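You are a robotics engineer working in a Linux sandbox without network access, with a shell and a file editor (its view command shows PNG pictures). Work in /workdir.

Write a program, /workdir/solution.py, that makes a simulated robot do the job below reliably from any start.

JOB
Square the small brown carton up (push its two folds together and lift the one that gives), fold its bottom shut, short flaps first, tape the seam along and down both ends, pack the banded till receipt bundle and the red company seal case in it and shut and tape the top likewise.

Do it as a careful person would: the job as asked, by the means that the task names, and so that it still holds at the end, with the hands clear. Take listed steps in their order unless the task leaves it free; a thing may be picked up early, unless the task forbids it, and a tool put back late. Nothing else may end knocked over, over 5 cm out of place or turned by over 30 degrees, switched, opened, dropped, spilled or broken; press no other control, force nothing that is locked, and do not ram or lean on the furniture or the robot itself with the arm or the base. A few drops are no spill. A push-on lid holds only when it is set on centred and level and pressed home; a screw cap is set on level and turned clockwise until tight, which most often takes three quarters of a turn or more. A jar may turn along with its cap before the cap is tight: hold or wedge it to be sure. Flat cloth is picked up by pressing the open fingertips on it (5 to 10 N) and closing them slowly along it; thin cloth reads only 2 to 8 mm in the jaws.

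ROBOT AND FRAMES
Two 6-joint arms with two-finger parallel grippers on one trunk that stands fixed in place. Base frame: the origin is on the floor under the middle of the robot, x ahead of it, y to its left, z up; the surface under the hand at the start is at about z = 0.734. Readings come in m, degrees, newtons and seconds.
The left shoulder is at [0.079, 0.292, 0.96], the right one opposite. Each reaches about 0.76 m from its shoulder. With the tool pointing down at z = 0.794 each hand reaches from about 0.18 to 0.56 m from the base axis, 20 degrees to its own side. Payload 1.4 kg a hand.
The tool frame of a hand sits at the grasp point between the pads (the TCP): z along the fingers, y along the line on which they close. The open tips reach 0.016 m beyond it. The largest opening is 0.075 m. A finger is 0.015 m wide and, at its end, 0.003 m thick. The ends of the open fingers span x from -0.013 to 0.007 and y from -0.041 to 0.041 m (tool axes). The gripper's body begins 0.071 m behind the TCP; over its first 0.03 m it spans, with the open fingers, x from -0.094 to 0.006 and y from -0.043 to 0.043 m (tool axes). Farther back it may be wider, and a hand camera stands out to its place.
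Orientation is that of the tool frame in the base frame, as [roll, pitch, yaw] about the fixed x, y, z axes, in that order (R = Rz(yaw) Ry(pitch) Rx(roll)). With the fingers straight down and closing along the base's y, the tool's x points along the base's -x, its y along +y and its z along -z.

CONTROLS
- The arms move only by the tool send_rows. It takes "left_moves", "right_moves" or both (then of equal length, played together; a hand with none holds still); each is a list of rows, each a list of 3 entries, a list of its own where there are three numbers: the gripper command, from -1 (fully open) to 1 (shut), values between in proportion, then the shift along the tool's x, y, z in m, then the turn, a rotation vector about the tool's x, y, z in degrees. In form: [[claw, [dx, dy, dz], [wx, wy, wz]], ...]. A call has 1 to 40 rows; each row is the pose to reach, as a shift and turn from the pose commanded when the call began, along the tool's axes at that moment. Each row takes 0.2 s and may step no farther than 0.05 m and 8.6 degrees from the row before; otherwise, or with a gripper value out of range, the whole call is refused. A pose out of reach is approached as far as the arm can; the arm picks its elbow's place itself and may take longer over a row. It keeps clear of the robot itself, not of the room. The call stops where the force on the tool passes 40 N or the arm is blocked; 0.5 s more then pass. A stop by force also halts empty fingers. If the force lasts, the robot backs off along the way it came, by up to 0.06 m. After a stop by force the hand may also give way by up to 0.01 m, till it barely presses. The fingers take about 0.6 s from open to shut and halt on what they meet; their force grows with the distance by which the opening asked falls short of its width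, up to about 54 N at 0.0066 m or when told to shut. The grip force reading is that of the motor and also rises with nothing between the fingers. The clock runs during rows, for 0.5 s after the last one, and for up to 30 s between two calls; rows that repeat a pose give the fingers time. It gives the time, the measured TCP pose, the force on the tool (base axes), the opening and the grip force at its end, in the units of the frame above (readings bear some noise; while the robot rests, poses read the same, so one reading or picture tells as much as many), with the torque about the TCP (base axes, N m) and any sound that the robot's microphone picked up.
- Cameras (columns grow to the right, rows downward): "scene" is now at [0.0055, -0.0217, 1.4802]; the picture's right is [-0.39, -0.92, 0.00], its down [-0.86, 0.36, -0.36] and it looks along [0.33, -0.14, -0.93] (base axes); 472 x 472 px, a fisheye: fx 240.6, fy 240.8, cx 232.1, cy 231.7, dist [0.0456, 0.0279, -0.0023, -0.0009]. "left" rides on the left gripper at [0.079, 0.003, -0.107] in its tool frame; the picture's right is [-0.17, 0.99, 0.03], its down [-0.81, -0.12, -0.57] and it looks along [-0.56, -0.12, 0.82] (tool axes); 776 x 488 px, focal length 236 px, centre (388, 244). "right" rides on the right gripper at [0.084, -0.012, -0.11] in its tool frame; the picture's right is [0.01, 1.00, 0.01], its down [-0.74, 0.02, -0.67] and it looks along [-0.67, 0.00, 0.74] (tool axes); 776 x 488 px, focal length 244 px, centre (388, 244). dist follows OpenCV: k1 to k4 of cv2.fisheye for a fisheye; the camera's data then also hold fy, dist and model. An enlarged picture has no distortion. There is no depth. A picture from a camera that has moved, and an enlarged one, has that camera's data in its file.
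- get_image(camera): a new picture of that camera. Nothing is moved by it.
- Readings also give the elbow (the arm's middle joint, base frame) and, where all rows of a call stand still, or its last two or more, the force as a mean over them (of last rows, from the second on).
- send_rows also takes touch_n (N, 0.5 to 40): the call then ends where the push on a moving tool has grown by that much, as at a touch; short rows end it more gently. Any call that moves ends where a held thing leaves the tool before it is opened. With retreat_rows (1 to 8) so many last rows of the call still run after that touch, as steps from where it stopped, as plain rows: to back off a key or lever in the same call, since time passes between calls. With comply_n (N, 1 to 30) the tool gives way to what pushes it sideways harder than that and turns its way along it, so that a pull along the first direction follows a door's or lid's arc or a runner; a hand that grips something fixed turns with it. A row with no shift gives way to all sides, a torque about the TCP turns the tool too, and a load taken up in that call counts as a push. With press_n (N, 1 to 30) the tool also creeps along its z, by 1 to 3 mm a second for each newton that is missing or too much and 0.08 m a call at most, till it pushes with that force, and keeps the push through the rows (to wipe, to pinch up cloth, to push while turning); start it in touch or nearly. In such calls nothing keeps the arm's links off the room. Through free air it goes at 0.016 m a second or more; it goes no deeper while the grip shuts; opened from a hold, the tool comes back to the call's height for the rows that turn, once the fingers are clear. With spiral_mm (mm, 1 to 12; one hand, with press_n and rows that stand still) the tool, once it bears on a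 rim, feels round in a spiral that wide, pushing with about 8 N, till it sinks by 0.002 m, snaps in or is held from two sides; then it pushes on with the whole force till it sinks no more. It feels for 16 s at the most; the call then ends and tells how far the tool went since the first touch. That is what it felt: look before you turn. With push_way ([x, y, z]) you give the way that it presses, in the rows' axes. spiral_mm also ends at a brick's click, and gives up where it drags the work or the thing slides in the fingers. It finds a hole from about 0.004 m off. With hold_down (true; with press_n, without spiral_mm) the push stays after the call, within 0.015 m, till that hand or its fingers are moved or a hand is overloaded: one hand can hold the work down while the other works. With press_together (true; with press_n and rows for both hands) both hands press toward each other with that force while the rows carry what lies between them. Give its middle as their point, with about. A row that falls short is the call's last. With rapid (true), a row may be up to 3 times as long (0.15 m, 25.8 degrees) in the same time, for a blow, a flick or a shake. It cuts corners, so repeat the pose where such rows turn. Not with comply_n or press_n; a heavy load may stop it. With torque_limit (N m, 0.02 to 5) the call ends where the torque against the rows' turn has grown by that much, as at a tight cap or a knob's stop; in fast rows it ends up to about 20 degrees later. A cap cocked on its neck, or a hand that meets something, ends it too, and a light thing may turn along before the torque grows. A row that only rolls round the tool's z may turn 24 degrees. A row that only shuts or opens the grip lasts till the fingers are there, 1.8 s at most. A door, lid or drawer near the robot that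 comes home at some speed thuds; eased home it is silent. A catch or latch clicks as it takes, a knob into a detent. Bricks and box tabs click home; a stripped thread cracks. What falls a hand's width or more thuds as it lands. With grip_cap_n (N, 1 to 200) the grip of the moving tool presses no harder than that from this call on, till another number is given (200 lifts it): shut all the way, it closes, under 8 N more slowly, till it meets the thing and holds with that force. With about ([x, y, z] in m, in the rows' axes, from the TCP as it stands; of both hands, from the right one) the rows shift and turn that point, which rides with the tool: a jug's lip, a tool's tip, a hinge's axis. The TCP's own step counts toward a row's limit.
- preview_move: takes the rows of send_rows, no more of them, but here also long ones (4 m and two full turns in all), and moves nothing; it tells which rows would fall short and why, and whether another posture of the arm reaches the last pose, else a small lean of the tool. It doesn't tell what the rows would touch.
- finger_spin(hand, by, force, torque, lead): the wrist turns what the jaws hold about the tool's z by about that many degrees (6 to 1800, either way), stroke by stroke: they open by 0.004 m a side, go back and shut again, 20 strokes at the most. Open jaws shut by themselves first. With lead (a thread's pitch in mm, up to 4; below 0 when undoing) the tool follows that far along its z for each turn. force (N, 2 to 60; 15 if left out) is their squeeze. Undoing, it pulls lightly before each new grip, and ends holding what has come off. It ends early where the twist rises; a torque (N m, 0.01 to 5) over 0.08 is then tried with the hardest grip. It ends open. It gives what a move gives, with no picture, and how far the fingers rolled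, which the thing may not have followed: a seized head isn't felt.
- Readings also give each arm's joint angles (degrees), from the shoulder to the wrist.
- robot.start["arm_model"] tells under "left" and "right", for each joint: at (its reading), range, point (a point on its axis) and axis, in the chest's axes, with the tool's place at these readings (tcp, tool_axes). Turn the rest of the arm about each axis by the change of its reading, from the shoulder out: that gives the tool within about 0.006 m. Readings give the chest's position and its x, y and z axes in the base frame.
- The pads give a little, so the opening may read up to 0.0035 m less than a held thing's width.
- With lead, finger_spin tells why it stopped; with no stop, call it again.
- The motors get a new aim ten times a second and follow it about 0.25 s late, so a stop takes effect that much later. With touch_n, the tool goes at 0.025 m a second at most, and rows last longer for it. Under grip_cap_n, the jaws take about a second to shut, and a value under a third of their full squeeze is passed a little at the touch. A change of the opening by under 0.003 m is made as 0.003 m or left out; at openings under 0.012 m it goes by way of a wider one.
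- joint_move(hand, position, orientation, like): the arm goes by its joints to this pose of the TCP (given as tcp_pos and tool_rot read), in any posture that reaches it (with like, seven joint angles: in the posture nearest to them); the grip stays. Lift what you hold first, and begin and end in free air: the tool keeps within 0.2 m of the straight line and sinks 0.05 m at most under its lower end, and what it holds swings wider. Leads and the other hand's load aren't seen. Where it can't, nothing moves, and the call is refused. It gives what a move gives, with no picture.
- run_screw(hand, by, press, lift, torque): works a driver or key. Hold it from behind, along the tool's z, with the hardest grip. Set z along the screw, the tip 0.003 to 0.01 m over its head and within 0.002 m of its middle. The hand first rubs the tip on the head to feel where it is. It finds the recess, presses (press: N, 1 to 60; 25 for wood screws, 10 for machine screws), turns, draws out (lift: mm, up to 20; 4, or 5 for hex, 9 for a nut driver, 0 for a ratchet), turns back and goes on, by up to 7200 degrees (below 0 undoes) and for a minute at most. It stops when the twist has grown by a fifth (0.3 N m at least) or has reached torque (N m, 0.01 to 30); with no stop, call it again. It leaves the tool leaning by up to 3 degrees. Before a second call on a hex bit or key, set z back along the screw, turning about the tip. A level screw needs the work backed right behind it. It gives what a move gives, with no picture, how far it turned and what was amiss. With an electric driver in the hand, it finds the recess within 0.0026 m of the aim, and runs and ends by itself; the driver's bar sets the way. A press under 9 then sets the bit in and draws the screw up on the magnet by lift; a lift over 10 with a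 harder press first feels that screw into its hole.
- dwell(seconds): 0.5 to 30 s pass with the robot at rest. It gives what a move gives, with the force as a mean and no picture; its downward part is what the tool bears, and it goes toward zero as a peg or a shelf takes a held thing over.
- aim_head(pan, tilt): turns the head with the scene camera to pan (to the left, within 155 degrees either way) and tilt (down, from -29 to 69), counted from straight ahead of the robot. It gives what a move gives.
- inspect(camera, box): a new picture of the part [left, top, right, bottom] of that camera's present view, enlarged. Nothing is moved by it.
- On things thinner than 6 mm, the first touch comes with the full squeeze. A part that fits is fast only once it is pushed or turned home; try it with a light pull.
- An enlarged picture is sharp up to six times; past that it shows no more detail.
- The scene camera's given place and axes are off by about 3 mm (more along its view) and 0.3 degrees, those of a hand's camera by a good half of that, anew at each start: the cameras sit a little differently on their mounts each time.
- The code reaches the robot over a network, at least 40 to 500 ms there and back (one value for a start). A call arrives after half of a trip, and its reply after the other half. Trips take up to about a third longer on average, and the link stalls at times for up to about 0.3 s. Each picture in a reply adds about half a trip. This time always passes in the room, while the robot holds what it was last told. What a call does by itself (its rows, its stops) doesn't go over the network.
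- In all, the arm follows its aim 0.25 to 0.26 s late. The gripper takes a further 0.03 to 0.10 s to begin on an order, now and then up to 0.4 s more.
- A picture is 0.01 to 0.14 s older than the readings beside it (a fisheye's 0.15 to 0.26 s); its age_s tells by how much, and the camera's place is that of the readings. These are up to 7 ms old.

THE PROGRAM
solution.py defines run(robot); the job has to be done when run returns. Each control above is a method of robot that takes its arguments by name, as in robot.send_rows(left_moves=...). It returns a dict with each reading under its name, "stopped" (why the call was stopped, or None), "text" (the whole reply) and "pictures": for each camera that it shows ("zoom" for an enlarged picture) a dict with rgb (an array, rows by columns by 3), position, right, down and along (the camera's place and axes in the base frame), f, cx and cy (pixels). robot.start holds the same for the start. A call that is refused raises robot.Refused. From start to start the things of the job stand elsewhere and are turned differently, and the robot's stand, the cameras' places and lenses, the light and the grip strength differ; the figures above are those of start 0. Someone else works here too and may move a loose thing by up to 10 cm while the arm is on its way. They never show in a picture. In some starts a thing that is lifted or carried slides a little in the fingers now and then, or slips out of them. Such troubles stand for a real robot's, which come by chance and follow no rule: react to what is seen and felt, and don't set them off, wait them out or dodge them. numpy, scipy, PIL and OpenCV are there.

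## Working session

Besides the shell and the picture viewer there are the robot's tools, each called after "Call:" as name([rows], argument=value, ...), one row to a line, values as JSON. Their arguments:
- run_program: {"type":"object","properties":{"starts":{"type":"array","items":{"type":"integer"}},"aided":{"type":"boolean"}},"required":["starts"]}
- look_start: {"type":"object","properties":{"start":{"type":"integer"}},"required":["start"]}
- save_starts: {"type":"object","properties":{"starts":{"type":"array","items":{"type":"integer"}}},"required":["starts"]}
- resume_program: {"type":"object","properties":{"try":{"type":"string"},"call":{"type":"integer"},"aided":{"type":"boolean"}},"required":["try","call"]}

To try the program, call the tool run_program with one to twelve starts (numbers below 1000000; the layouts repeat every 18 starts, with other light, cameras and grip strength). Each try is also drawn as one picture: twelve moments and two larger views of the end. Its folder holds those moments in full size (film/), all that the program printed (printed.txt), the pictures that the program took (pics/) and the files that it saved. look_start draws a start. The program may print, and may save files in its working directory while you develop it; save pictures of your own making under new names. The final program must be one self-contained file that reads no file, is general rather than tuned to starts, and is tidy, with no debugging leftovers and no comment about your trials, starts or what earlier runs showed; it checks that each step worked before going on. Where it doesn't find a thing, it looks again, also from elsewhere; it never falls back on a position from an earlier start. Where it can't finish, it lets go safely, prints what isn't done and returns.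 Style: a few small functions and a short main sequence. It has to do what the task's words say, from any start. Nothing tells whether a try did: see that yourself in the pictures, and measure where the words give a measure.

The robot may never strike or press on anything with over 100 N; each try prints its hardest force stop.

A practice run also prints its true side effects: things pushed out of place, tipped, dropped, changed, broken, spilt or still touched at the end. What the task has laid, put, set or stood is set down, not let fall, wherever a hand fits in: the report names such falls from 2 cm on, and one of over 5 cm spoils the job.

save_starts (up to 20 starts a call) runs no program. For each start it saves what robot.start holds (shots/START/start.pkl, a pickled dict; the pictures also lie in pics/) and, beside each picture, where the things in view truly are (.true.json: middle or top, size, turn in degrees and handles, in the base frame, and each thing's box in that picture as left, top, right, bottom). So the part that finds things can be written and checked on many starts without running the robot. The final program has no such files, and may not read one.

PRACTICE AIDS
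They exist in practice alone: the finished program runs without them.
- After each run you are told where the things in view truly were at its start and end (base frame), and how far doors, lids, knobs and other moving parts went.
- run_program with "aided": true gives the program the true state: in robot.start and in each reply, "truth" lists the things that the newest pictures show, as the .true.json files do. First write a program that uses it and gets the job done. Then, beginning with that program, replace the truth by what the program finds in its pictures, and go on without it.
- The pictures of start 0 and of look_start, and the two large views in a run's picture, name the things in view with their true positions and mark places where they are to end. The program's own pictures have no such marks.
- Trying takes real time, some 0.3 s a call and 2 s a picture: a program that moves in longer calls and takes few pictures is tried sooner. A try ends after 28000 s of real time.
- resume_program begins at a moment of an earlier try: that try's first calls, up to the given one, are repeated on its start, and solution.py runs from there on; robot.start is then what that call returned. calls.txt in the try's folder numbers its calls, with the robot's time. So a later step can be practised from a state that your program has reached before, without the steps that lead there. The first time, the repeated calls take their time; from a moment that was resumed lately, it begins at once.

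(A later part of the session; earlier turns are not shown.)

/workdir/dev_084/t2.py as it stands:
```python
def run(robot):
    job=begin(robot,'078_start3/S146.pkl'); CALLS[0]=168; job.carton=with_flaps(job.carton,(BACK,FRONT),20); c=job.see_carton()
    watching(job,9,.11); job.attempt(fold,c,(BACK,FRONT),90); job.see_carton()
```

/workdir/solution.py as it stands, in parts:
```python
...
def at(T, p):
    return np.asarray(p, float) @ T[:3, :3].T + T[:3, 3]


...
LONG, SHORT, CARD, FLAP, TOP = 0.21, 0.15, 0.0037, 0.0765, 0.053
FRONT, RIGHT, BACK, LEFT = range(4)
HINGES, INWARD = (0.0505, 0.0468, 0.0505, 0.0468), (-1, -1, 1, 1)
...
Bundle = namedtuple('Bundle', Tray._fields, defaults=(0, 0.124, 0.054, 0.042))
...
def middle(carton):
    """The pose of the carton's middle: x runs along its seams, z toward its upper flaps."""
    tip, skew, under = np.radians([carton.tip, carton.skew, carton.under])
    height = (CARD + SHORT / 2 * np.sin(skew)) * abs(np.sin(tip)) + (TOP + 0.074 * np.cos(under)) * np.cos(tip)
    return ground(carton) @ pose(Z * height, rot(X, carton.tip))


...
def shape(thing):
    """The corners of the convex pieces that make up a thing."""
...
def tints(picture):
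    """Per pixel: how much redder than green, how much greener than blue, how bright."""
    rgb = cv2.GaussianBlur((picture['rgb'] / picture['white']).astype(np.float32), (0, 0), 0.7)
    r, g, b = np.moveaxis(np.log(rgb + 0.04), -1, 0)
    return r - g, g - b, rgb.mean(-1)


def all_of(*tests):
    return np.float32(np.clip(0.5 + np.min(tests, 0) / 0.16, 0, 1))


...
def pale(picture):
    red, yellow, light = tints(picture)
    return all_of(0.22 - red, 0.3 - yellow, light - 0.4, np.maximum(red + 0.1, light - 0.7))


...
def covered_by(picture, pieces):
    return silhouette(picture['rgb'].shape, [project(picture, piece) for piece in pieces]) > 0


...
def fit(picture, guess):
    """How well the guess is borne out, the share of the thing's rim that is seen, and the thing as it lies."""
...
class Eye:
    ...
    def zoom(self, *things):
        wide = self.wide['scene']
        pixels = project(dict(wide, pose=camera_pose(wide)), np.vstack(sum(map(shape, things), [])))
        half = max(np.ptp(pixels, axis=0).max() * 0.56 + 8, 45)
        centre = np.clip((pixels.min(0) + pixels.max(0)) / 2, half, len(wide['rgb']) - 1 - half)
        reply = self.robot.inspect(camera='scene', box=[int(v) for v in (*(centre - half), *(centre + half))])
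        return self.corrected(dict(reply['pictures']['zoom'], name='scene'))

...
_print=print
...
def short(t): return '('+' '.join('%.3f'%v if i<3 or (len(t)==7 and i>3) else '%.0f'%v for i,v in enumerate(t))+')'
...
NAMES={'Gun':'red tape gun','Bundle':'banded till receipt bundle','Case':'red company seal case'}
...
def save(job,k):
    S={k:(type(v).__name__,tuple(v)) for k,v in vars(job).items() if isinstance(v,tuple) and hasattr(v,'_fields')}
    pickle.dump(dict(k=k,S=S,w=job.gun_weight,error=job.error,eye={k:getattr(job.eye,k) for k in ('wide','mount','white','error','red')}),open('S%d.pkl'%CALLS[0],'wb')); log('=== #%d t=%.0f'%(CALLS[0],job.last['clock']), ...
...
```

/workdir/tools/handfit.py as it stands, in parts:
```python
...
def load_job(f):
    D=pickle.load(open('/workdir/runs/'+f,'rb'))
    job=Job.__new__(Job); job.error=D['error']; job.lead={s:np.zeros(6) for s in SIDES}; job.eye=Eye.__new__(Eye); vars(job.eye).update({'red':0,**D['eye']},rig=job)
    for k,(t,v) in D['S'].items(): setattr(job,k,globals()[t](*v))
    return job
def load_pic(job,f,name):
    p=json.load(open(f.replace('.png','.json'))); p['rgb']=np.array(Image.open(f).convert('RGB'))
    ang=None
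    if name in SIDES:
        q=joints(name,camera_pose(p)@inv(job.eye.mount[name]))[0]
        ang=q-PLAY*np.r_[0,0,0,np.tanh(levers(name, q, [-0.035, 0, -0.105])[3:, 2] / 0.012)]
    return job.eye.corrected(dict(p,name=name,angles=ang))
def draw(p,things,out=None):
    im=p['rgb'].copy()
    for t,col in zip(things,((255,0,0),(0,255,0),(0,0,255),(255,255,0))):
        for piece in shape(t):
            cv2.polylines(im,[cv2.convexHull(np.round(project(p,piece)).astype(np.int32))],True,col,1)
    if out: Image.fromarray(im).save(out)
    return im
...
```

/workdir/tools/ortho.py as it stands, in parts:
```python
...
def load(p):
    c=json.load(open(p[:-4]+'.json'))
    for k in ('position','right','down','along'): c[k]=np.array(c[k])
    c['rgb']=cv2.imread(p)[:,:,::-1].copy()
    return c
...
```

```bash
cd /workdir && cat dev/dbg3.py e.sh b.sh l.sh z.sh dev/all.py dev/t1.py dev/t2.py; ls runs | tail -20
```

```text
import re,pickle,time,os,glob,traceback
np.set_printoptions(precision=3, suppress=True, linewidth=200)
TRUTH={}; LOG=[]; CALLS=[0]; JOB=[]; OUT=[]
_print=print
def log(*a): OUT.append(' '.join(map(str,a))); open('log.txt','w').write('\n'.join(OUT)+'\n')
def print(*a): _print('#%d'%CALLS[0],*a); log('#%d'%CALLS[0],*a)
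class Spy:
    def __init__(s,r): s.r=r; s.start=r.start; s.Refused=r.Refused; s.note(r.start)
    def note(s,r):
        if r.get('truth'):
            s.fresh={t['name'].replace('small brown carton','c').strip():t for t in r['truth']}; TRUTH.update(s.fresh)
        h=''.join(re.findall('heard:(.*)',r.get('text','')))
        if h: (print if re.sub('rip|snap|[, ]','',h) else log)('   heard',h)
        return r
    def __getattr__(s,n):
        if n=='fresh': return {}
        def f(**k):
            r=getattr(s.r,n)(**k); CALLS[0]+=1; return s.note(r)
        return f
def errs(g,sides=SIDES):
    return ' '.join('%s e%s F%s'%(s[0],np.round((g.where(s)[:3,3]-g.goal[s][:3,3])*1000).astype(int),np.round(g.last[s+'_force']).astype(int)) for s in sides)
def short(t): return '('+' '.join('%.3f'%v if i<3 or (len(t)==7 and i>3) else '%.0f'%v for i,v in enumerate(t))+')'
def brief():
    o=[]; T=JOB[0].robot.fresh
    for n,t in sorted(T.items()):
        if 'wall' in n and n!=max(k for k in T if 'wall' in k): continue
        if 'now' in t and 'flap' in n and (abs(t['now'])<3 or 'bottom' in n and JOB[0].carton and JOB[0].carton.under and abs(t['now']-90)<2): continue
        if 'now' in t: o.append('%s=%.0f' % (''.join(w[0] for w in n.split()[1:]).upper(), t['now']))
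    for a,b in (('c','c back wall'),('c left wall','c right wall')):
        if a in T and b in T: o.append('%s y%s t%s'%((np.add(T[a]['centre'],T[b]['centre'])/2),T[a].get('yaw'),T[a].get('tilt'))); break
    return ' '.join(o)
NAMES={'Gun':'red tape gun','Bundle':'banded till receipt bundle','Case':'red company seal case'}
def note(kind,*a):
    if not JOB: return
    if kind=='place': log(' place %.0f'%a[0][0],short(a[0][1][:4]))
    if kind=='tips' and isinstance(a[0],Job): log('   tips',*[(at(inv(middle(a[2]))@a[0].where(s),Z*TIP)*1000).round() for s in SIDES],'aim',(at(inv(middle(a[2]))@a[1][0],Z*TIP)*1000).round(),'lead',*a[3][:,3:].round())
    if kind=='square' and isinstance(a[0],Job): log('   square',a[2],*[(tips(inv(ground(a[1]))@a[0].where(s))*1000).round() for s in SIDES],'span %.0f lag %.0f'%(span(*map(a[0].where,SIDES))*1000,span(a[0].where('right'),a[0].goal['right'])*1000))
    if kind=='short': print('  !!',[l[:200] for l in a[0].split('\n') if 'short by' in l or 'stop' in l],[f.name+':%d'%f.lineno for f in traceback.extract_stack()[-6:-3]])
    if kind=='weight': log('   weight %.1f'%a[0].gun_weight,errs(a[0],['right']))
    if kind=='hand': log(' #%d hand %.2f'%(CALLS[0],a[0]),short(a[1]),(at(inv(ground(a[2])),a[1][:3])*1000).round(),errs(JOB[0],['left']),brief())
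    if kind=='grip':
        g=JOB[0].robot.fresh.get('red tape gun'); G=JOB[0].where('right')@inv(WORK_GRIP); d=g and at(inv(G),[g['centre'],g['handles'][0]])
        log('   grip %.1f %.1f %.1f'%tuple(a[0]*[1e3,1e3,1]),'%.2f'%a[1],g and 'true %s droop %.1f'%((d[0]*1000).round(),np.degrees((d[1]-d[0])[2]/.094)))
    if kind=='lane': log('  lane',np.round(a[1],2))
    if kind=='still': log(' #%d still %.2f %.0f mm %.0f'%(CALLS[0],a[0],*np.multiply(gap(ground(a[1]),ground(a[2])),[1000,1])))
    if kind=='survey':
        log(' survey %.2f'%a[3],short(a[0].carton[:4]),a[0].error); pickle.dump(dict(pics=a[2],truth=dict(TRUTH),wide=a[0].eye.wide,mount=a[0].eye.mount,place0=a[0].carton[:4]),open('D.pkl','wb'))
    if kind=='plan': pickle.dump(dict(p=a[0],carton=tuple(a[1]),gun=tuple(a[2]),truth=dict(TRUTH)),open('P.pkl','wb'))
    if kind=='find':
        p,gs,t,sh=a; T=JOB[0].robot.fresh.get(NAMES.get(type(t).__name__))
        log(' #%d see %.2f'%(CALLS[0],sh),short(t),'|',brief() if isinstance(t,Carton) else T and (T['centre'],T.get('yaw'),T.get('tilt')) or '')
        if sh<.7: LOG.append(dict(n=CALLS[0],p=p,guesses=[(type(g).__name__,tuple(g)) for g in gs],thing=(type(t).__name__,tuple(t)),share=sh,truth=dict(JOB[0].robot.fresh))); pickle.dump(LOG,open('L.pkl','wb'))
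ALL=[s for v in STEPS.values() for s in v]
def save(job,k):
    S={k:(type(v).__name__,tuple(v)) for k,v in vars(job).items() if isinstance(v,tuple) and hasattr(v,'_fields')}
    pickle.dump(dict(k=k,S=S,w=job.gun_weight,error=job.error,eye={k:getattr(job.eye,k) for k in ('wide','mount','white','error','red')}),open('S%d.pkl'%CALLS[0],'wb')); log('=== #%d t=%.0f'%(CALLS[0],job.last['clock']),k,ALL[k].__name__ if k<len(ALL) else 'END')
def begin(robot,f=None):
    robot=Spy(robot)
    if f is None: job=Job(robot); job.k=0
    else:
        job=Job.__new__(Job); Rig.__init__(job,robot); D=pickle.load(open('/workdir/runs/'+f,'rb')); job.error=D['error']; job.eye=Eye.__new__(Eye); vars(job.eye).update({'red':0,**D['eye']},rig=job,robot=robot); job.k=D.get('k'); job.gun_grip=WORK_GRIP; job.gun_weight=D.get('w',GUN_WEIGHT)
        for k,(t,v) in D['S'].items(): setattr(job,k,globals()[t](*v))
        for s in SIDES: job.goal[s]=job.where(s)
        CALLS[0]+=int(f.split('/S')[1][:-4])
    JOB.append(job); return job
def play(job,n=99):
    try:
        for k in range(job.k,min(job.k+n,len(ALL))): ALL[k](job); save(job,k+1)
        print('OK')
    except Trouble as t: print('TROUBLE in',k,ALL[k].__name__,t)
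def watch(job,label='',sides=SIDES):
    job.eye.zoom(job.carton._replace(tip=0,skew=90,under=0),job.carton); log('  #%d'%CALLS[0],label,errs(job,sides),'op',*['%.1f'%(job.opening(s)*1000) for s in sides],brief())
def watching(job,every=None,fast=.2):
    mv=job.move
    def move(left=None,right=None,**k):
        W=[None if w is None else np.reshape(w,(-1,4,4)) for w in (left,right)]; n=max(len(w) for w in W if w is not None); slow=k.get('speed',.15)<fast; e=every if every and slow else n
        for i in range(0,n,e):
            try: mv(*[None if w is None else w[i:i+e] for w in W],**k)
            finally:
                if slow: watch(job,sides=[s for s,w in zip(SIDES,W) if w is not None])
    job.move=move
LAGS=[]; _send=Rig.send
def _logged_send(s,aims):
    before={k:joints(k,s.reading(k))[0] for k in aims[0]}; _send(s,aims)
    for k in aims[0]: LAGS.append((CALLS[0],k,before[k],joints(k,s.sent[k])[0],joints(k,s.reading(k))[0],s.lead[k].copy(),[f.name for f in traceback.extract_stack()[-5:-1]],s.last[k+'_force'],s.opening(k),s.goal[k],s.where(k)))
    pickle.dump(LAGS,open('J.pkl','wb'))
Rig.send=_logged_send
#!/bin/bash
# e.sh part <<EOF python using put()/rep() EOF : edit, then build with the test part
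cd /workdir; (echo "import sys; sys.path+=['tools']; from sub import *"; cat) | python3 - && ./b.sh geo eye moves plan job dbg3 ${1:-t1}
#!/bin/bash
# b.sh part1 part2 ... : concatenates dev parts into solution.py
cd /workdir; : > solution.py; for p in "$@"; do cat dev/$p.py >> solution.py; echo >> solution.py; done; python3 -c "import solution"
#!/bin/bash
# l.sh run from to : log lines between call numbers
awk -v a=${2:-0} -v b=${3:-9999} '{if (match($0,/#[0-9]+/)) n=substr($0,RSTART+1,RLENGTH-1)+0} n>=a && n<=b' /workdir/runs/$1*/log.txt | grep -v -E "still .* [0-2] mm|!!" | sed -E 's/\(0\.([0-9]+) (-?)0\.([0-9]+) 0\.[0-9]+/(\1 \2\3/; s/ +/ /g; s/ t90//' | cut -c1-170
#!/bin/bash
# z.sh cols scale lastN [run-dir] : montage of the last N zoom pictures of the latest run
cd /workdir; d=${4:-$(ls -dt runs/*/ | head -1)}; tools/mont.py /tmp/m.png $1 $2 $(ls -v $d/pics/*zoom.png | tail -n $3)
def run(robot): play(begin(robot))
def run(robot): play(begin(robot,'076_start8/S244.pkl'))
def run(robot):
    job=begin(robot,'084_start12/S362.pkl'); CALLS[0]=380; job.gun_weight=5.2; job.jaws['right']=0
    c=job.carton=job.carton._replace(x=.424,y=-.132,yaw=-45)
    job.swing(right=bent('right',job.goal['right'],[-30,0,0,0,0,0]))
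    job.move(left=above(job.where('left'),.1))
    tape(job,c); job.look_at_gun(); set_gun(job,job.gun_stand,WORK_GRIP); job.move(right=ground(job.gun_stand)@WORK_GRIP); job.take(right=HANDLE); job.look_at_gun()
    job.move(right=with_gun(job,above(ground(job.gun_stand),.04),WORK_GRIP))
    for i in range(3): job.look_at_gun(); robot.dwell(seconds=5)
076_start4
076_start8
077_start8
078_start1
078_start12
078_start2
078_start3
078_start4
079_start4
080_start4
081_start4
082_start3
083_start3
084_start1
084_start12
084_start2
084_start3
084_start4
085_start12
086_start12
```

```bash
cd /workdir && ./l.sh 084_start2 | tail -30; echo ------; ./l.sh 084_start3 255 400; cat tools/drypack.py tools/limit.py tools/layouts.py tools/planmap.py
```

```text
 place -7 (405 -190 -100)
 place 4 (440 -610 30)
 #70 see 0.75 (327 -609 13) | ([0.331, -0.609, 0.761], 12.0, 0)
 weight 3.5 r e[-16 2 -10] F[-1 0 -8]
 weight 3.6 r e[-15 2 -11] F[-1 0 -9]
 #83 see 0.86 (437 -612 30) | ([0.442, -0.613, 0.761], 29.0, 0)
=== #83 t=158 1 square_up
 #84 see 0.72 (287 -231 -108 90 2 0 0 0 0 0) | BW=178 [ 0.291 -0.228 0.738] y-108.0 t0
 #89 see 0.90 (343 -207 -63 90 2 0 0 0 0 0) | 
 #94 see 1.00 (421 -193 -89 90 2 0 0 0 0 0) | 
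 #99 see 1.00 (404 -191 -98 90 2 0 0 0 0 0) | 
 square 13 [-191. -7. -2.] [167. -6. 60.] span 362 lag 31
 square 15 [-190. -7. -2.] [166. -7. 60.] span 361 lag 37
 square 17 [-190. -7. -2.] [158. -9. 64.] span 354 lag 34
 square 19 [-189. -7. -2.] [155. -9. 69.] span 351 lag 36
 #112 see 0.74 (410 -198 -99 90 53 0 0 0 0 0) | RW=51 [ 0.414 -0.197 0.794] y-99.0 t0
=== #112 t=233 2 stand
 #113 see 0.76 (410 -198 -99 90 52 0 0 0 0 0) | BW=129 [ 0.414 -0.197 0.794] y-99.0 t0
 #115 still 0.28 49 mm 0
#118 stand_up: a place is out of reach
 #125 see 0.77 (410 -198 -99 90 53 0 0 0 0 0) | BW=129 [ 0.414 -0.197 0.794] y-99.0 t0
 #127 still 0.29 51 mm 0
#130 stand_up: a place is out of reach
 #137 see 0.77 (410 -198 -99 90 52 0 0 0 0 0) | BW=129 [ 0.414 -0.197 0.794] y-99.0 t0
 #139 still 0.28 51 mm 0
#142 stand_up: a place is out of reach
 #149 see 0.76 (410 -198 -99 90 52 0 0 0 0 0) | BW=129 [ 0.414 -0.197 0.794] y-99.0 t0
 #151 still 0.30 48 mm 0
#154 stand_up: a place is out of reach
#160 TROUBLE in 2 stand 4 tries have failed
------
 #258 see 0.95 (442 -127 -46 0 90 1 1 -10 -1 90) | 
=== #258 t=658 9 pack_goods
 #264 see 0.61 (530 178 130 0.122 0.053 0.042) | ([0.528, 0.183, 0.747], 130.0, 0)
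 #265 see 0.96 (442 -128 -46 0 90 1 1 -10 -3 90) | 
 #277 see 0.97 (436 -124 -46 0 90 -0 1 -10 -3 90) | 
 lane 0.33
 #281 see 0.98 (620 195 126 0.090 0.030 0.026) | ([0.618, 0.2, 0.74], -54.0, 0)
 #282 see 0.96 (436 -124 -46 0 90 -0 1 -10 -3 90) | 
 #294 see 0.96 (436 -125 -47 0 90 0 1 -11 -3 90) | 
 lane 0.37
=== #295 t=732 10 fold_short_flaps
 #296 see 0.96 (436 -125 -47 0 90 -0 1 -11 -3 90) | 
 #305 see 0.94 (445 -132 -49 0 90 -0 1 -11 20 90) | 
 #314 see 0.94 (447 -129 -50 0 90 -1 18 -10 20 90) | 
 tips [-93. -21. 13.] [ 76. -26. 33.] aim [-95. -22. 14.] lead [ 2. -1. -1.] [-6. -6. -1.]
#327 fold: the flaps have not gone all the way
 #334 see 0.95 (448 -129 -49 0 90 -1 35 -10 20 90) | 
 tips [-88. -21. 17.] [ 77. -22. 32.] aim [-95. -22. 14.] lead [-2. -2. -1.] [-5. -6. -1.]
#347 fold: the flaps have not gone all the way
 #354 see 0.95 (451 -134 -49 0 90 -1 36 -10 20 90) | 
 tips [-90. -22. 17.] [ 75. -22. 32.] aim [-95. -22. 14.] lead [-2. -1. -2.] [-6. -5. -1.]
#367 fold: the flaps have not gone all the way
#373 TROUBLE in 10 fold_short_flaps 3 tries have failed
import sys; sys.path[:0]=['/workdir','/workdir/tools']
from solution import *
from solution import _print
from layouts import things
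class R(Rehearsal):
    def move(s,left=None,right=None,**k):
        s.ways.append(np.reshape(left,(-1,4,4)))
for n in range(18):
    T=things(n); o='%2d'%n
    for K,fl in ((Bundle,.0074),(Case,.05)):
        t=T[NAMES[K.__name__]]; it=K(*t['centre'][:2],.738,t['yaw']); r=R(-99); r.ways=[]; c=Carton(.43,-.12,.734,-46,0,90,under=90); pack(r,it,c,fl)
        hover,pick,(_,lifted),over,(mouth,place)=r.ways[0][0],r.ways[1][0],r.ways[2],r.ways[3][0],r.ways[4]
        low=min(at(tool('left',q)@inv(pick),shape(it)[0])[:,2].min() for q in np.linspace(joints('left',lifted)[0],joints('left',over)[0],9))-.734
        ext=np.vstack([at(inv(ground(c))@blend(a,b,t)@inv(pick),shape(it)[0]) for a,b in ((over,mouth),(mouth,place)) for t in np.linspace(0,1,9)]); ext=ext[ext[:,2]<.185]
        o+=' | %s ease %s low %.3f up %s s%.0f v%.0f %.0f z%.0f'%(np.round(it[:2],2),[int(margin('left',U)) for U in (hover,pick,lifted,over,mouth,place)],low,(inv(ground(c))@place@inv(pick))[:2,2].round(2),ext[:,0].min()*1e3,ext[:,1].min()*1e3,ext[:,1].max()*1e3,ext[:,2].min()*1e3-fl*1e3)
    _print(o)
import sys; sys.path[:0]=['/workdir','/workdir/tools']
from solution import *
from solution import _print
def why(side,T):
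    q,st=joints(side,T); beyond = np.maximum(abs(at(T, [[0, 0, 0], [0.084, 0, -0.122], -HAND])) - [0.14, 0.38, 0.9], 0)
    m=np.r_[np.minimum(q-LIMITS[:,0],LIMITS[:,1]-q),(0.975-st)*250,(np.linalg.norm(beyond, axis=1) - [0.04, 0.035, 0.065])*400]
    return m.min(),(['J%d'%i for i in range(1,7)]+['stretch','btcp','bcam','bwrist'])[m.argmin()]
class R(Rehearsal):
    def move(s,left=None,right=None,**k):
        f=[f for f in traceback.extract_stack() if f.name not in ('move','approach','roll','<lambda>')][-1]
        for side,w in zip(SIDES,(left,right)):
            if w is not None:
                w=np.reshape(w,(-1,4,4)); s.goal[side]=w[-1]; m=min(why(side,T) for T in w); s.L.append((round(m[0]),m[1],side[0],f.name,f.lineno))
    swing=move
def limits(fn,*a):
    r=R(-99); r.L=[]; fn(r,*a); seen=set(); o=[]
    for l in sorted(r.L):
        if l[1:4] not in seen and l[0]<9: seen.add(l[1:4]); o.append('%d %s %s %s:%d'%l)
    return '; '.join(o[:5])
if __name__=='__main__':
    for x,y,yaw in ((.43,-.12,-46),(.45,-.12,-46),(.43,-.14,-49),(.41,-.12,-46),(.43,-.1,-43)):
        p=Carton(x,y,.734,yaw,0,90); _print(x,y,yaw,'plane %.0f'%(300 * at(inv(ground(p)), BASE['left'])[1]),limits(work_standing,p))
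    p=Carton(.43,-.12,.734,-46,0,90)
    for x,y,yaw in ((.43,-.12,-100),(.45,-.22,-90),(.41,-.16,-100)): _print(x,y,yaw,limits(work_lying,Carton(x,y,.734,yaw),p))
import json,glob,numpy as np,cv2,sys
sys.path.insert(0,'tools'); from ortho import *
S=.0032
def things(s):
    T={}
    for f in glob.glob(f'shots/{s}/pics/*.true.json'):
        d=json.load(open(f))
        for t in (d if isinstance(d,list) else d.get('things',d)): T[t['name']]=t
    return T
def px(p): return np.stack([(0.55-p[...,1])/S,(0.95-p[...,0])/S],-1).astype(np.int32)
def rect(c,yaw,x0,x1,y0,y1):
    a=np.radians(yaw); R=np.array([[np.cos(a),-np.sin(a)],[np.sin(a),np.cos(a)]])
    return np.array([[x0,y0],[x1,y0],[x1,y1],[x0,y1]])@R.T+c[:2]
if __name__=='__main__':
  ims=[]
  for s in range(18):
    o=ortho(load(f'shots/{s}/pics/000_scene.png'),0.73,s=S); T=things(s); o=(o*.75).astype(np.uint8)
    for x in (.2,.4,.6): cv2.line(o,(0,int((0.95-x)/S)),(500,int((0.95-x)/S)),(200,200,200),1)
    for y in (-0.3,0,0.3): cv2.line(o,(int((0.55-y)/S),0),(int((0.55-y)/S),400),(200,200,200),1)
    for n,t in T.items():
        if n=='small brown carton': r=rect(t['centre'],t['yaw'],-.105,.255,-.125,.125)
        elif 'foot_top_z' in t: a,b=np.array(t['size'][:2])/2; r=rect(t['centre'],t['yaw'],-a,a,-b,b)
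        else: continue
        cv2.polylines(o,[px(r)],True,(255,255,0),1)
    cv2.putText(o,str(s),(5,25),0,0.9,(255,255,0),2); ims.append(o)
  ims+= [ims[0]*0]*2
  cv2.imwrite('/tmp/m.png',np.vstack([np.hstack(ims[i:i+4]) for i in range(0,20,4)])[:,:,::-1])
import sys; sys.path[:0]=['/workdir','/workdir/tools']
import solution
from solution import *
from solution import _print
M={}
_bp=solution.best_place
def bp(wish,turns,room,top,taken,moves):
    M.setdefault('top',top); M.setdefault('taken',taken.copy()); r=_bp(wish,turns,room,top,taken,moves); M.setdefault('P',[]).append((r,room)); return r
solution.best_place=bp
solution.note=lambda k,*a: _print('  %.0f'%a[0][0],short(a[0][1][:4]),end='') if k=='place' else None
ims=[]
for f in sys.argv[1:]:
    M.clear(); P=pickle.load(open(f,'rb')); t=time.time(); _print(f[5:-6],end=''); c=Carton(*P['carton']); plan(P['p'],c,Gun(*P['gun'])); _print('  %.0f s'%(time.time()-t))
    im=from_above(P['p'],P['p']['rgb'],c.z).copy()
    for m,col in [(M['top'],(255,255,255)),(M['taken'],(255,0,255))]+[(room_of(*a),col) for a,col in zip(M['P'],((255,255,0),(0,255,255),(0,0,255)))]:
        cv2.drawContours(im,cv2.findContours(np.uint8(m),cv2.RETR_LIST,cv2.CHAIN_APPROX_NONE)[0],-1,col,1)
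    ims.append(cv2.resize(im[::-1,::-1],None,fx=1.3,fy=1.3))
ims+=[ims[0]*0]*(-len(ims)%3)
cv2.imwrite('/tmp/m.png',np.vstack([np.hstack(ims[i:i+3]) for i in range(0,len(ims),3)])[:,:,::-1])
```

```bash
cd /workdir && ./l.sh 084_start1 255 400; cat tools/handfit.py; ls runs/*/L.pkl; ls shots
```

```text
 #259 see 0.97 (433 -133 -46 0 90 1 0 -11 -2 90) | 
=== #259 t=623 9 pack_goods
 #265 see 0.66 (620 160 99 0.115 0.052 0.041) | ([0.623, 0.161, 0.751], 99.0, 0)
 #266 see 0.95 (434 -133 -46 0 90 0 1 -10 -3 90) | 
 #268 still 0.25 35 mm 12
 #270 still 0.74 3 mm 1
#273 pack: the left hand does not hold what it should
 #280 see 0.94 (434 -133 -46 0 90 1 1 -10 -4 90) | 
 lane 0.02
 #284 see 0.58 (635 086 99 0.116 0.051 0.041) | ([0.638, 0.087, 0.751], 99.0, 0)
 #287 see 0.59 (635 086 99 0.116 0.052 0.041) | ([0.638, 0.087, 0.751], 99.0, 0)
 #292 see 0.58 (635 086 99 0.116 0.052 0.041) | ([0.638, 0.087, 0.751], 99.0, 0)
 #297 see 0.50 (810 -080 180 0.116 0.052 0.041) | ([0.638, 0.087, 0.751], 99.0, 0)
#297 TROUBLE in 9 pack_goods the bundle is not to be seen as it should be
 #259 see 0.80 (422 -125 -46 0 90 1 -0 -10 -2 90) | 
=== #259 t=593 9 pack_goods
 #265 see 0.93 (455 316 58 0.118 0.051 0.041) | ([0.459, 0.316, 0.761], 58.0, 0)
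 #266 see 0.80 (422 -125 -46 0 90 1 -0 -10 -3 90) | 
 #278 see 0.81 (422 -125 -46 0 90 1 -0 -10 -3 90) | 
 lane 0.36
 #282 see 0.92 (360 336 81 0.092 0.033 0.028) | ([0.366, 0.337, 0.755], 81.0, 0)
 #283 see 0.81 (422 -125 -46 0 90 1 -0 -10 -3 90) | 
 #295 see 0.82 (422 -125 -46 0 90 1 -0 -10 -3 90) | 
 lane 0.62
=== #296 t=656 10 fold_short_flaps
 #297 see 0.82 (422 -125 -46 0 90 1 -0 -10 -3 90) | 
 #306 see 0.77 (422 -132 -49 0 90 0 0 -10 20 90) | 
 #315 see 0.83 (426 -127 -50 0 90 0 18 -10 20 90) | 
 tips [-98. -21. 15.] [100. -23. 14.] aim [-95. -22. 14.] lead [-1. -0. -1.] [0. 1. 0.]
=== #329 t=727 11 fold_long_flaps
 #330 see 0.86 (425 -124 -50 0 90 -0 89 -10 90 90) | 
 #339 see 0.90 (424 -133 -47 0 90 0 88 19 90 90) | 
 #348 see 0.89 (427 -132 -47 0 90 16 88 19 90 90) | BTF=17
 tips [-26. 26. 51.] [-24. -23. 54.] aim [-22. 27. 53.] lead [1. 2. 0.] [-2. -0. 1.]
=== #362 t=801 12 tape_seam
 #363 see 0.81 (420 -590 40) | ([0.427, -0.593, 0.765], 39.0, 0)
 #364 see 0.85 (424 -133 -45 0 90 42 88 29 90 90) | 
 weight 4.6 r e[ -9 -3 -23] F[ 1 -4 -7]
 weight 5.2 r e[ -9 0 -27] F[-1 0 -9]
 #377 hand 0.62 (429 -133 -45 0 90 43 88 13 90 90) [4. 4. 0.] l e[0 1 2] F[1 0 4] BTF=44 FTF=48 LTF=90 RTF=89 RW=87 [ 0.43 -0.134 0.789] y-45.0
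 #379 hand 0.56 (424 -132 -45 0 90 43 87 29 90 90) [-0. 0. 0.] l e[ 47 -55 64] F[-2 2 17] BTF=90 FTF=88 LTF=90 RTF=90 RW=87 [ 0.43 -0.134 0.789] y-45.0
import sys,json; sys.path.insert(0,'/workdir')
from solution import *
from solution import _print
from PIL import Image
def load_job(f):
    D=pickle.load(open('/workdir/runs/'+f,'rb'))
    job=Job.__new__(Job); job.error=D['error']; job.lead={s:np.zeros(6) for s in SIDES}; job.eye=Eye.__new__(Eye); vars(job.eye).update({'red':0,**D['eye']},rig=job)
    for k,(t,v) in D['S'].items(): setattr(job,k,globals()[t](*v))
    return job
def load_pic(job,f,name):
    p=json.load(open(f.replace('.png','.json'))); p['rgb']=np.array(Image.open(f).convert('RGB'))
    ang=None
    if name in SIDES:
        q=joints(name,camera_pose(p)@inv(job.eye.mount[name]))[0]
        ang=q-PLAY*np.r_[0,0,0,np.tanh(levers(name, q, [-0.035, 0, -0.105])[3:, 2] / 0.012)]
    return job.eye.corrected(dict(p,name=name,angles=ang))
def draw(p,things,out=None):
    im=p['rgb'].copy()
    for t,col in zip(things,((255,0,0),(0,255,0),(0,0,255),(255,255,0))):
        for piece in shape(t):
            cv2.polylines(im,[cv2.convexHull(np.round(project(p,piece)).astype(np.int32))],True,col,1)
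    if out: Image.fromarray(im).save(out)
    return im
if __name__=='__main__':
    job=load_job('068_start8/S178.pkl'); print(job.error, job.eye.error)
    p=load_pic(job,'runs/070_start8/pics/224_left.png','left'); print([k for k in p])
    c=Carton(0.428,-0.121,0.735,-46,0,87,40,85,39,86,0)
    s,sh,t=fit(p,c); print(sh,short(t), at(inv(ground(c)),t[:3]))
    draw(p,[c,t],'/tmp/m.png')
runs/053_start0/L.pkl
runs/054_start0/L.pkl
runs/055_start0/L.pkl
runs/056_start0/L.pkl
runs/057_start0/L.pkl
runs/058_start0/L.pkl
runs/059_start0/L.pkl
runs/060_start0/L.pkl
runs/062_start0/L.pkl
runs/064_start0/L.pkl
runs/065_start0/L.pkl
runs/068_start12/L.pkl
runs/068_start4/L.pkl
runs/068_start8/L.pkl
runs/076_start12/L.pkl
runs/076_start4/L.pkl
runs/076_start8/L.pkl
runs/078_start1/L.pkl
runs/078_start4/L.pkl
runs/084_start1/L.pkl
runs/084_start12/L.pkl
runs/084_start3/L.pkl
runs/084_start4/L.pkl
0
1
10
11
12
13
14
15
16
17
2
3
4
5
6
7
8
9
```

```bash
cd /workdir && cat > /tmp/b1.py <<'E'
import sys; sys.path[:0]=['/workdir','/workdir/tools']
from handfit import *
from solution import _print
ims=[]
for f in sorted(glob.glob('runs/0[678]*/L.pkl')):
    for L in pickle.load(open(f,'rb')):
        if L['thing'][0]!='Bundle': continue
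        p=L['p']; t=Bundle(*L['thing'][1]); _print(f,L['n'],'%.2f'%L['share'],short(t),p['rgb'].shape)
        r,y,l=tints(p)
        row=[draw(p,[t]),np.dstack([pale(p)*255]*3),np.dstack([np.clip(r*200+60,0,255)]*3),np.dstack([np.clip(y*300+100,0,255)]*3)]
        ims.append(cv2.resize(np.hstack(row).astype(np.uint8),(1200,300)))
Image.fromarray(np.vstack(ims[:2]+ims[-2:])).save('/tmp/m.png')
E
python3 /tmp/b1.py
```

```text
runs/076_start8/L.pkl 250 0.68 (0.519 0.274 0.739 1 0.121 0.052 0.041) (472, 472, 3)
runs/076_start8/L.pkl 272 0.70 (0.518 0.278 0.739 1 0.121 0.051 0.040) (472, 472, 3)
runs/076_start8/L.pkl 294 0.70 (0.514 0.281 0.739 3 0.122 0.051 0.040) (472, 472, 3)
runs/084_start1/L.pkl 265 0.66 (0.620 0.160 0.731 99 0.115 0.052 0.041) (472, 472, 3)
runs/084_start1/L.pkl 284 0.58 (0.635 0.086 0.731 99 0.116 0.051 0.041) (472, 472, 3)
runs/084_start1/L.pkl 287 0.59 (0.635 0.086 0.731 99 0.116 0.052 0.041) (472, 472, 3)
runs/084_start1/L.pkl 292 0.58 (0.635 0.086 0.731 99 0.116 0.052 0.041) (472, 472, 3)
runs/084_start1/L.pkl 297 0.50 (0.810 -0.080 0.731 180 0.116 0.052 0.041) (472, 472, 3)
runs/084_start3/L.pkl 264 0.61 (0.530 0.178 0.726 130 0.122 0.053 0.042) (472, 472, 3)
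```

View /tmp/m.png

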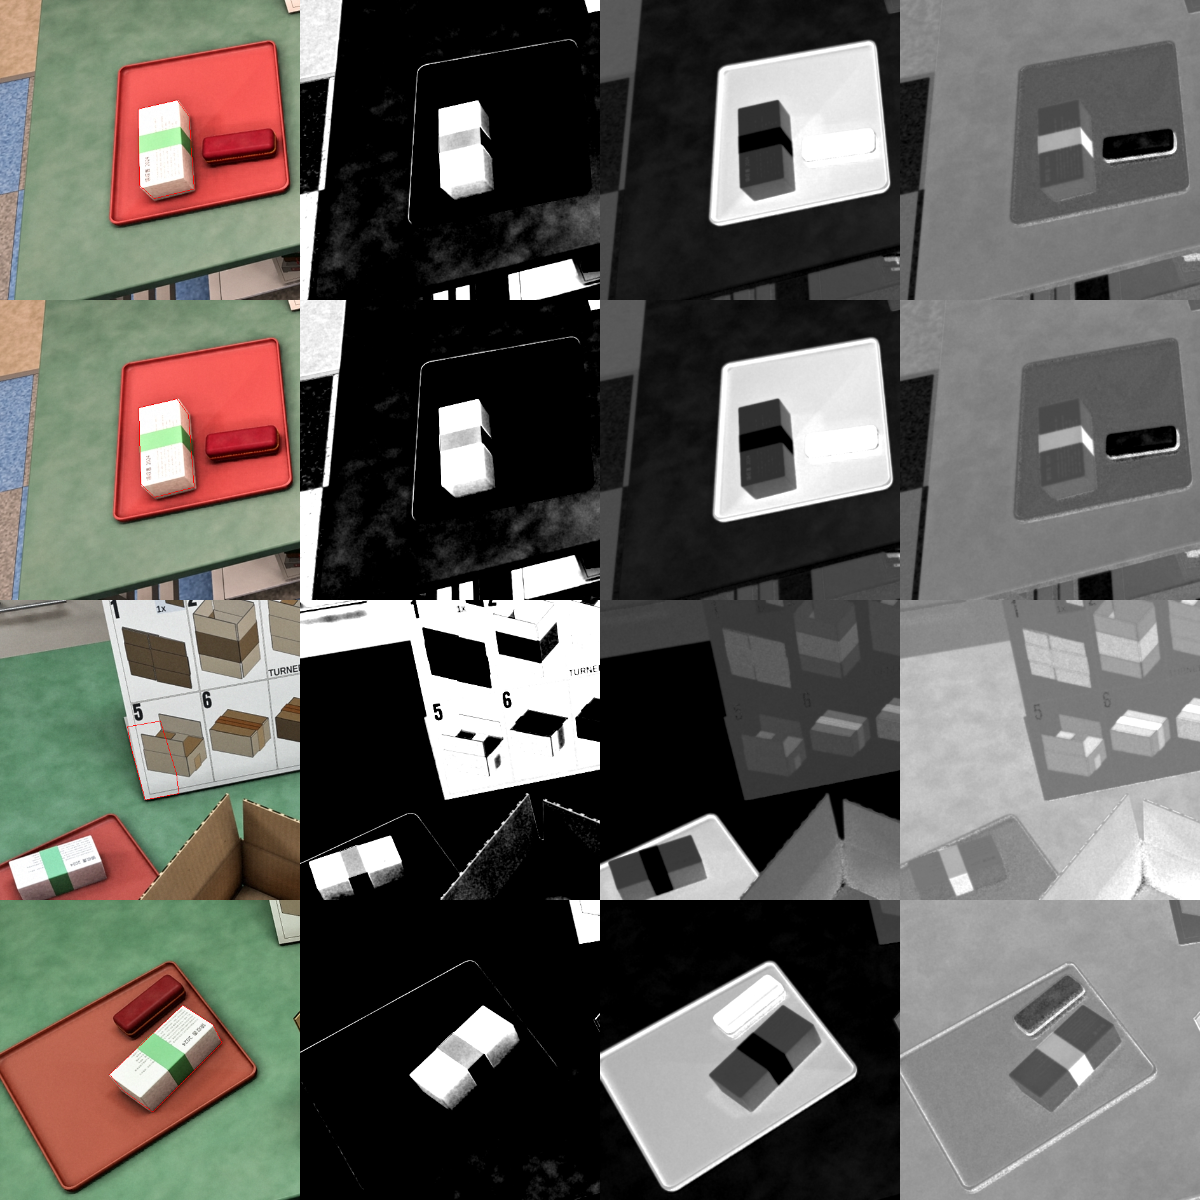

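```bash
cd /workdir && cat > /tmp/b2.py <<'E'
import sys; sys.path[:0]=['/workdir','/workdir/tools']
from handfit import *
import solution
from solution import _print
def mk(a,b,c):
    def pale(picture):
        red, yellow, light = tints(picture)
        return all_of(a - red, b - yellow, light - c, np.maximum(red + 0.1, light - 0.7))
    return pale
for par in ((.22,.3,.4),(.35,.3,.25),(.35,.26,.2),(.4,.24,.15)):
    solution.pale=mk(*par); o=[]
    for f in sorted(glob.glob('runs/0[678]*/L.pkl')):
        for L in pickle.load(open(f,'rb')):
            if L['thing'][0]!='Bundle': continue
            _,sh,t=fit(L['p'],Bundle(*L['guesses'][0][1])); T=L['truth'].get(NAMES['Bundle'])
            o.append('%.2f(%.0f,%.0f)'%(sh,*(np.subtract(t[:2],T['centre'][:2])*1000)))
    e=[]
    for r,S in (('084_start1','S259'),('084_start3','S258'),('084_start12','S259')):
        job=load_job(f'{r}/{S}.pkl'); Z_=sorted(glob.glob(f'runs/{r}/pics/*zoom.png'))
        for f in Z_:
            n=int(f.split('/')[-1][:3])
            if 250<n<300:
                p=load_pic(job,f,'scene'); c=job.carton
                if fit(p,c)[1]<.7: continue
                rim = at(middle(c), list(product((-0.09, 0.09), (-0.06, 0.06), [HINGES[FRONT] + FLAP])))
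                mouth, whole = (covered_by(p, pieces) for pieces in ([rim], shape(Bundle(*c[:4]))))
                e.append('%d:%.2f'%(n,(solution.pale(p)[mouth] > 0.7).sum()/whole.sum()))
    _print(par,*o); _print('   ',*e)
E
python3 /tmp/b2.py
```

```text
(0.22, 0.3, 0.4) 0.68(-4,-1) 0.70(-3,0) 0.70(-3,0) 0.66(-3,-1) 0.58(-3,-1) 0.59(-3,-1) 0.58(-3,-1) 0.50(172,-167) 0.61(2,-5)
    282:0.00 276:0.02 277:0.02 282:0.02 275:0.01 276:0.01 281:0.01 289:0.19
(0.35, 0.3, 0.25) 0.93(-5,-1) 0.93(-5,-1) 0.93(-5,-1) 0.91(-0,-0) 0.93(-0,-1) 0.93(-0,-1) 0.93(-1,-1) 0.51(172,-167) 0.93(3,-4)
    282:0.00 276:0.02 277:0.02 282:0.02 275:0.01 276:0.01 281:0.01 289:0.19
(0.35, 0.26, 0.2) 0.93(-5,-1) 0.93(-5,-1) 0.93(-5,-1) 0.87(-0,-1) 0.90(-0,-1) 0.88(-0,-1) 0.88(-1,-1) 0.51(171,-167) 0.91(2,-4)
    282:0.00 276:0.01 277:0.01 282:0.01 275:0.00 276:0.00 281:0.00 289:0.18
(0.4, 0.24, 0.15) 0.93(-5,-1) 0.93(-5,-1) 0.93(-5,-1) 0.87(-0,-1) 0.87(-1,-1) 0.87(-1,-1) 0.87(-1,-1) 0.51(171,-167) 0.85(2,-4)
    282:0.00 276:0.00 277:0.00 282:0.00 275:0.00 276:0.00 281:0.00 289:0.18
```

```bash
cd /workdir && ./e.sh all <<'E'
rep('eye','all_of(0.22 - red, 0.3 - yellow, light - 0.4,','all_of(0.35 - red, 0.3 - yellow, light - 0.25,')
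E
python3 tools/drypack.py; ls runs/084_start3/pics | tail -60 | tr '\n' ' '
```

```text
 0 | [0.49 0.18] ease [18, 26, 11, 13, 14, 14] low 0.217 up [-0.27  0.17] s-69 v-69 67 z-10 | [0.58 0.12] ease [16, 12, 18, 15, 21, 19] low 0.225 up [-0.07  0.  ] s-60 v-50 51 z7
 1 | [0.62 0.16] ease [22, 14, 13, 13, 14, 14] low 0.193 up [-0.64  0.16] s-74 v-70 68 z-10 | [0.52 0.1 ] ease [16, 19, 15, 17, 21, 19] low 0.225 up [-0.32  0.34] s-59 v-53 52 z-23
 2 | [0.46 0.19] ease [27, 25, 15, 16, 14, 14] low 0.192 up [-0.28  0.  ] s-68 v-65 66 z5 | [0.36 0.22] ease [31, 48, 10, 13, 21, 19] low 0.212 up [-0.34  0.  ] s-59 v-50 51 z1
 3 | [0.53 0.18] ease [24, 28, 10, 19, 14, 14] low 0.221 up [-0.26  0.34] s-66 v-72 66 z-23 | [0.62 0.2 ] ease [22, 16, 13, 11, 21, 19] low 0.225 up [-0.26  0.64] s-56 v-54 44 z-42
 4 | [0.34 0.08] ease [23, 39, 15, 16, 14, 14] low 0.206 up [-0.28  0.  ] s-68 v-65 66 z5 | [0.45 0.08] ease [23, 21, 16, 13, 21, 19] low 0.199 up [-0.34  0.  ] s-59 v-50 51 z1
 5 | [0.42 0.17] ease [16, 32, 10, 16, 14, 14] low 0.217 up [-0.28  0.  ] s-68 v-65 66 z5 | [0.52 0.22] ease [12, 19, 18, 10, 21, 19] low 0.219 up [-0.34  0.17] s-58 v-52 51 z-11
 6 | [0.49 0.04] ease [14, 18, 12, 17, 14, 14] low 0.224 up [-0.14  0.  ] s-67 v-65 66 z9 | [0.6  0.02] ease [22, 10, 17, 10, 21, 19] low 0.197 up [-0.69  0.16] s-66 v-53 52 z-12
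 7 | [0.5  0.19] ease [17, 25, 10, 13, 14, 14] low 0.221 up [-0.27  0.17] s-69 v-69 67 z-10 | [0.46 0.06] ease [11, 18, 17, 10, 21, 19] low 0.225 up [-0.34  0.17] s-58 v-52 51 z-11
 8 | [0.52 0.28] ease [10, 19, 13, 13, 14, 14] low 0.220 up [-0.27  0.17] s-69 v-69 67 z-10 | [0.51 0.18] ease [13, 21, 12, 13, 21, 19] low 0.201 up [-0.34  0.  ] s-59 v-50 51 z1
 9 | [0.44 0.27] ease [23, 21, 12, 16, 14, 14] low 0.193 up [-0.28  0.  ] s-68 v-65 66 z5 | [0.35 0.26] ease [25, 22, 13, 13, 21, 19] low 0.209 up [-0.34  0.  ] s-59 v-51 51 z1
10 | [0.55 0.36] ease [21, 24, 18, 17, 14, 14] low 0.225 up [-0.14  0.  ] s-67 v-65 66 z9 | [0.44 0.35] ease [28, 43, 11, 13, 21, 19] low 0.204 up [-0.34  0.  ] s-59 v-50 51 z1
11 | [0.65 0.31] ease [27, 18, 16, 14, 14, 14] low 0.222 up [-0.08  0.64] s-68 v-75 59 z-42 | [0.52 0.32] ease [23, 25, 12, 13, 21, 19] low 0.199 up [-0.34  0.  ] s-59 v-50 51 z1
12 | [0.46 0.32] ease [19, 35, 15, 16, 14, 14] low 0.222 up [-0.28  0.  ] s-68 v-65 66 z5 | [0.37 0.34] ease [38, 52, 12, 13, 21, 19] low 0.225 up [-0.34  0.  ] s-59 v-50 51 z1
13 | [0.46 0.12] ease [21, 30, 12, 13, 14, 14] low 0.217 up [-0.27  0.17] s-69 v-69 67 z-10 | [0.54 0.19] ease [11, 17, 12, 13, 21, 19] low 0.225 up [-0.34  0.  ] s-59 v-50 51 z1
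14 | [0.44 0.27] ease [14, 30, 16, 16, 14, 14] low 0.212 up [-0.28  0.  ] s-68 v-65 66 z5 | [0.45 0.16] ease [19, 17, 14, 13, 21, 19] low 0.224 up [-0.34  0.  ] s-59 v-50 51 z1
15 | [0.55 0.15] ease [16, 18, 12, 19, 14, 14] low 0.222 up [-0.26  0.34] s-66 v-72 66 z-23 | [0.53 0.08] ease [13, 14, 12, 17, 21, 19] low 0.224 up [-0.32  0.34] s-59 v-53 52 z-23
16 | [0.37 0.15] ease [29, 46, 15, 16, 14, 14] low 0.202 up [-0.28  0.  ] s-68 v-65 66 z5 | [0.46 0.12] ease [24, 31, 17, 10, 21, 19] low 0.223 up [-0.34  0.17] s-58 v-52 51 z-11
17 | [0.57 0.04] ease [13, 10, 12, 14, 14, 14] low 0.220 up [-0.21  0.64] s-69 v-74 56 z-45 | [0.56 0.12] ease [11, 12, 11, 14, 21, 19] low 0.222 up [-0.3  0.5] s-60 v-54 49 z-33
290_zoom.json 290_zoom.png 291_zoom.json 291_zoom.png 293_zoom.json 293_zoom.png 302_zoom.json 302_zoom.png 304_scene.json 304_scene.png 305_zoom.json 305_zoom.png 307_scene.json 307_scene.png 308_zoom.json 308_zoom.png 309_zoom.json 309_zoom.png 311_zoom.json 311_zoom.png 316_zoom.json 316_zoom.png 321_zoom.json 321_zoom.png 322_zoom.json 322_zoom.png 325_scene.json 325_scene.png 326_zoom.json 326_zoom.png 327_zoom.json 327_zoom.png 329_zoom.json 329_zoom.png 334_zoom.json 334_zoom.png 339_zoom.json 339_zoom.png 340_zoom.json 340_zoom.png 341_zoom.json 341_zoom.png 344_zoom.json 344_zoom.png 351_zoom.json 351_zoom.png 353_zoom.json 353_zoom.png 361_zoom.json 361_zoom.png 363_zoom.json 363_zoom.png 382_zoom.json 382_zoom.png 384_zoom.json 384_zoom.png 402_zoom.json 402_zoom.png 405_zoom.json 405_zoom.png 
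```

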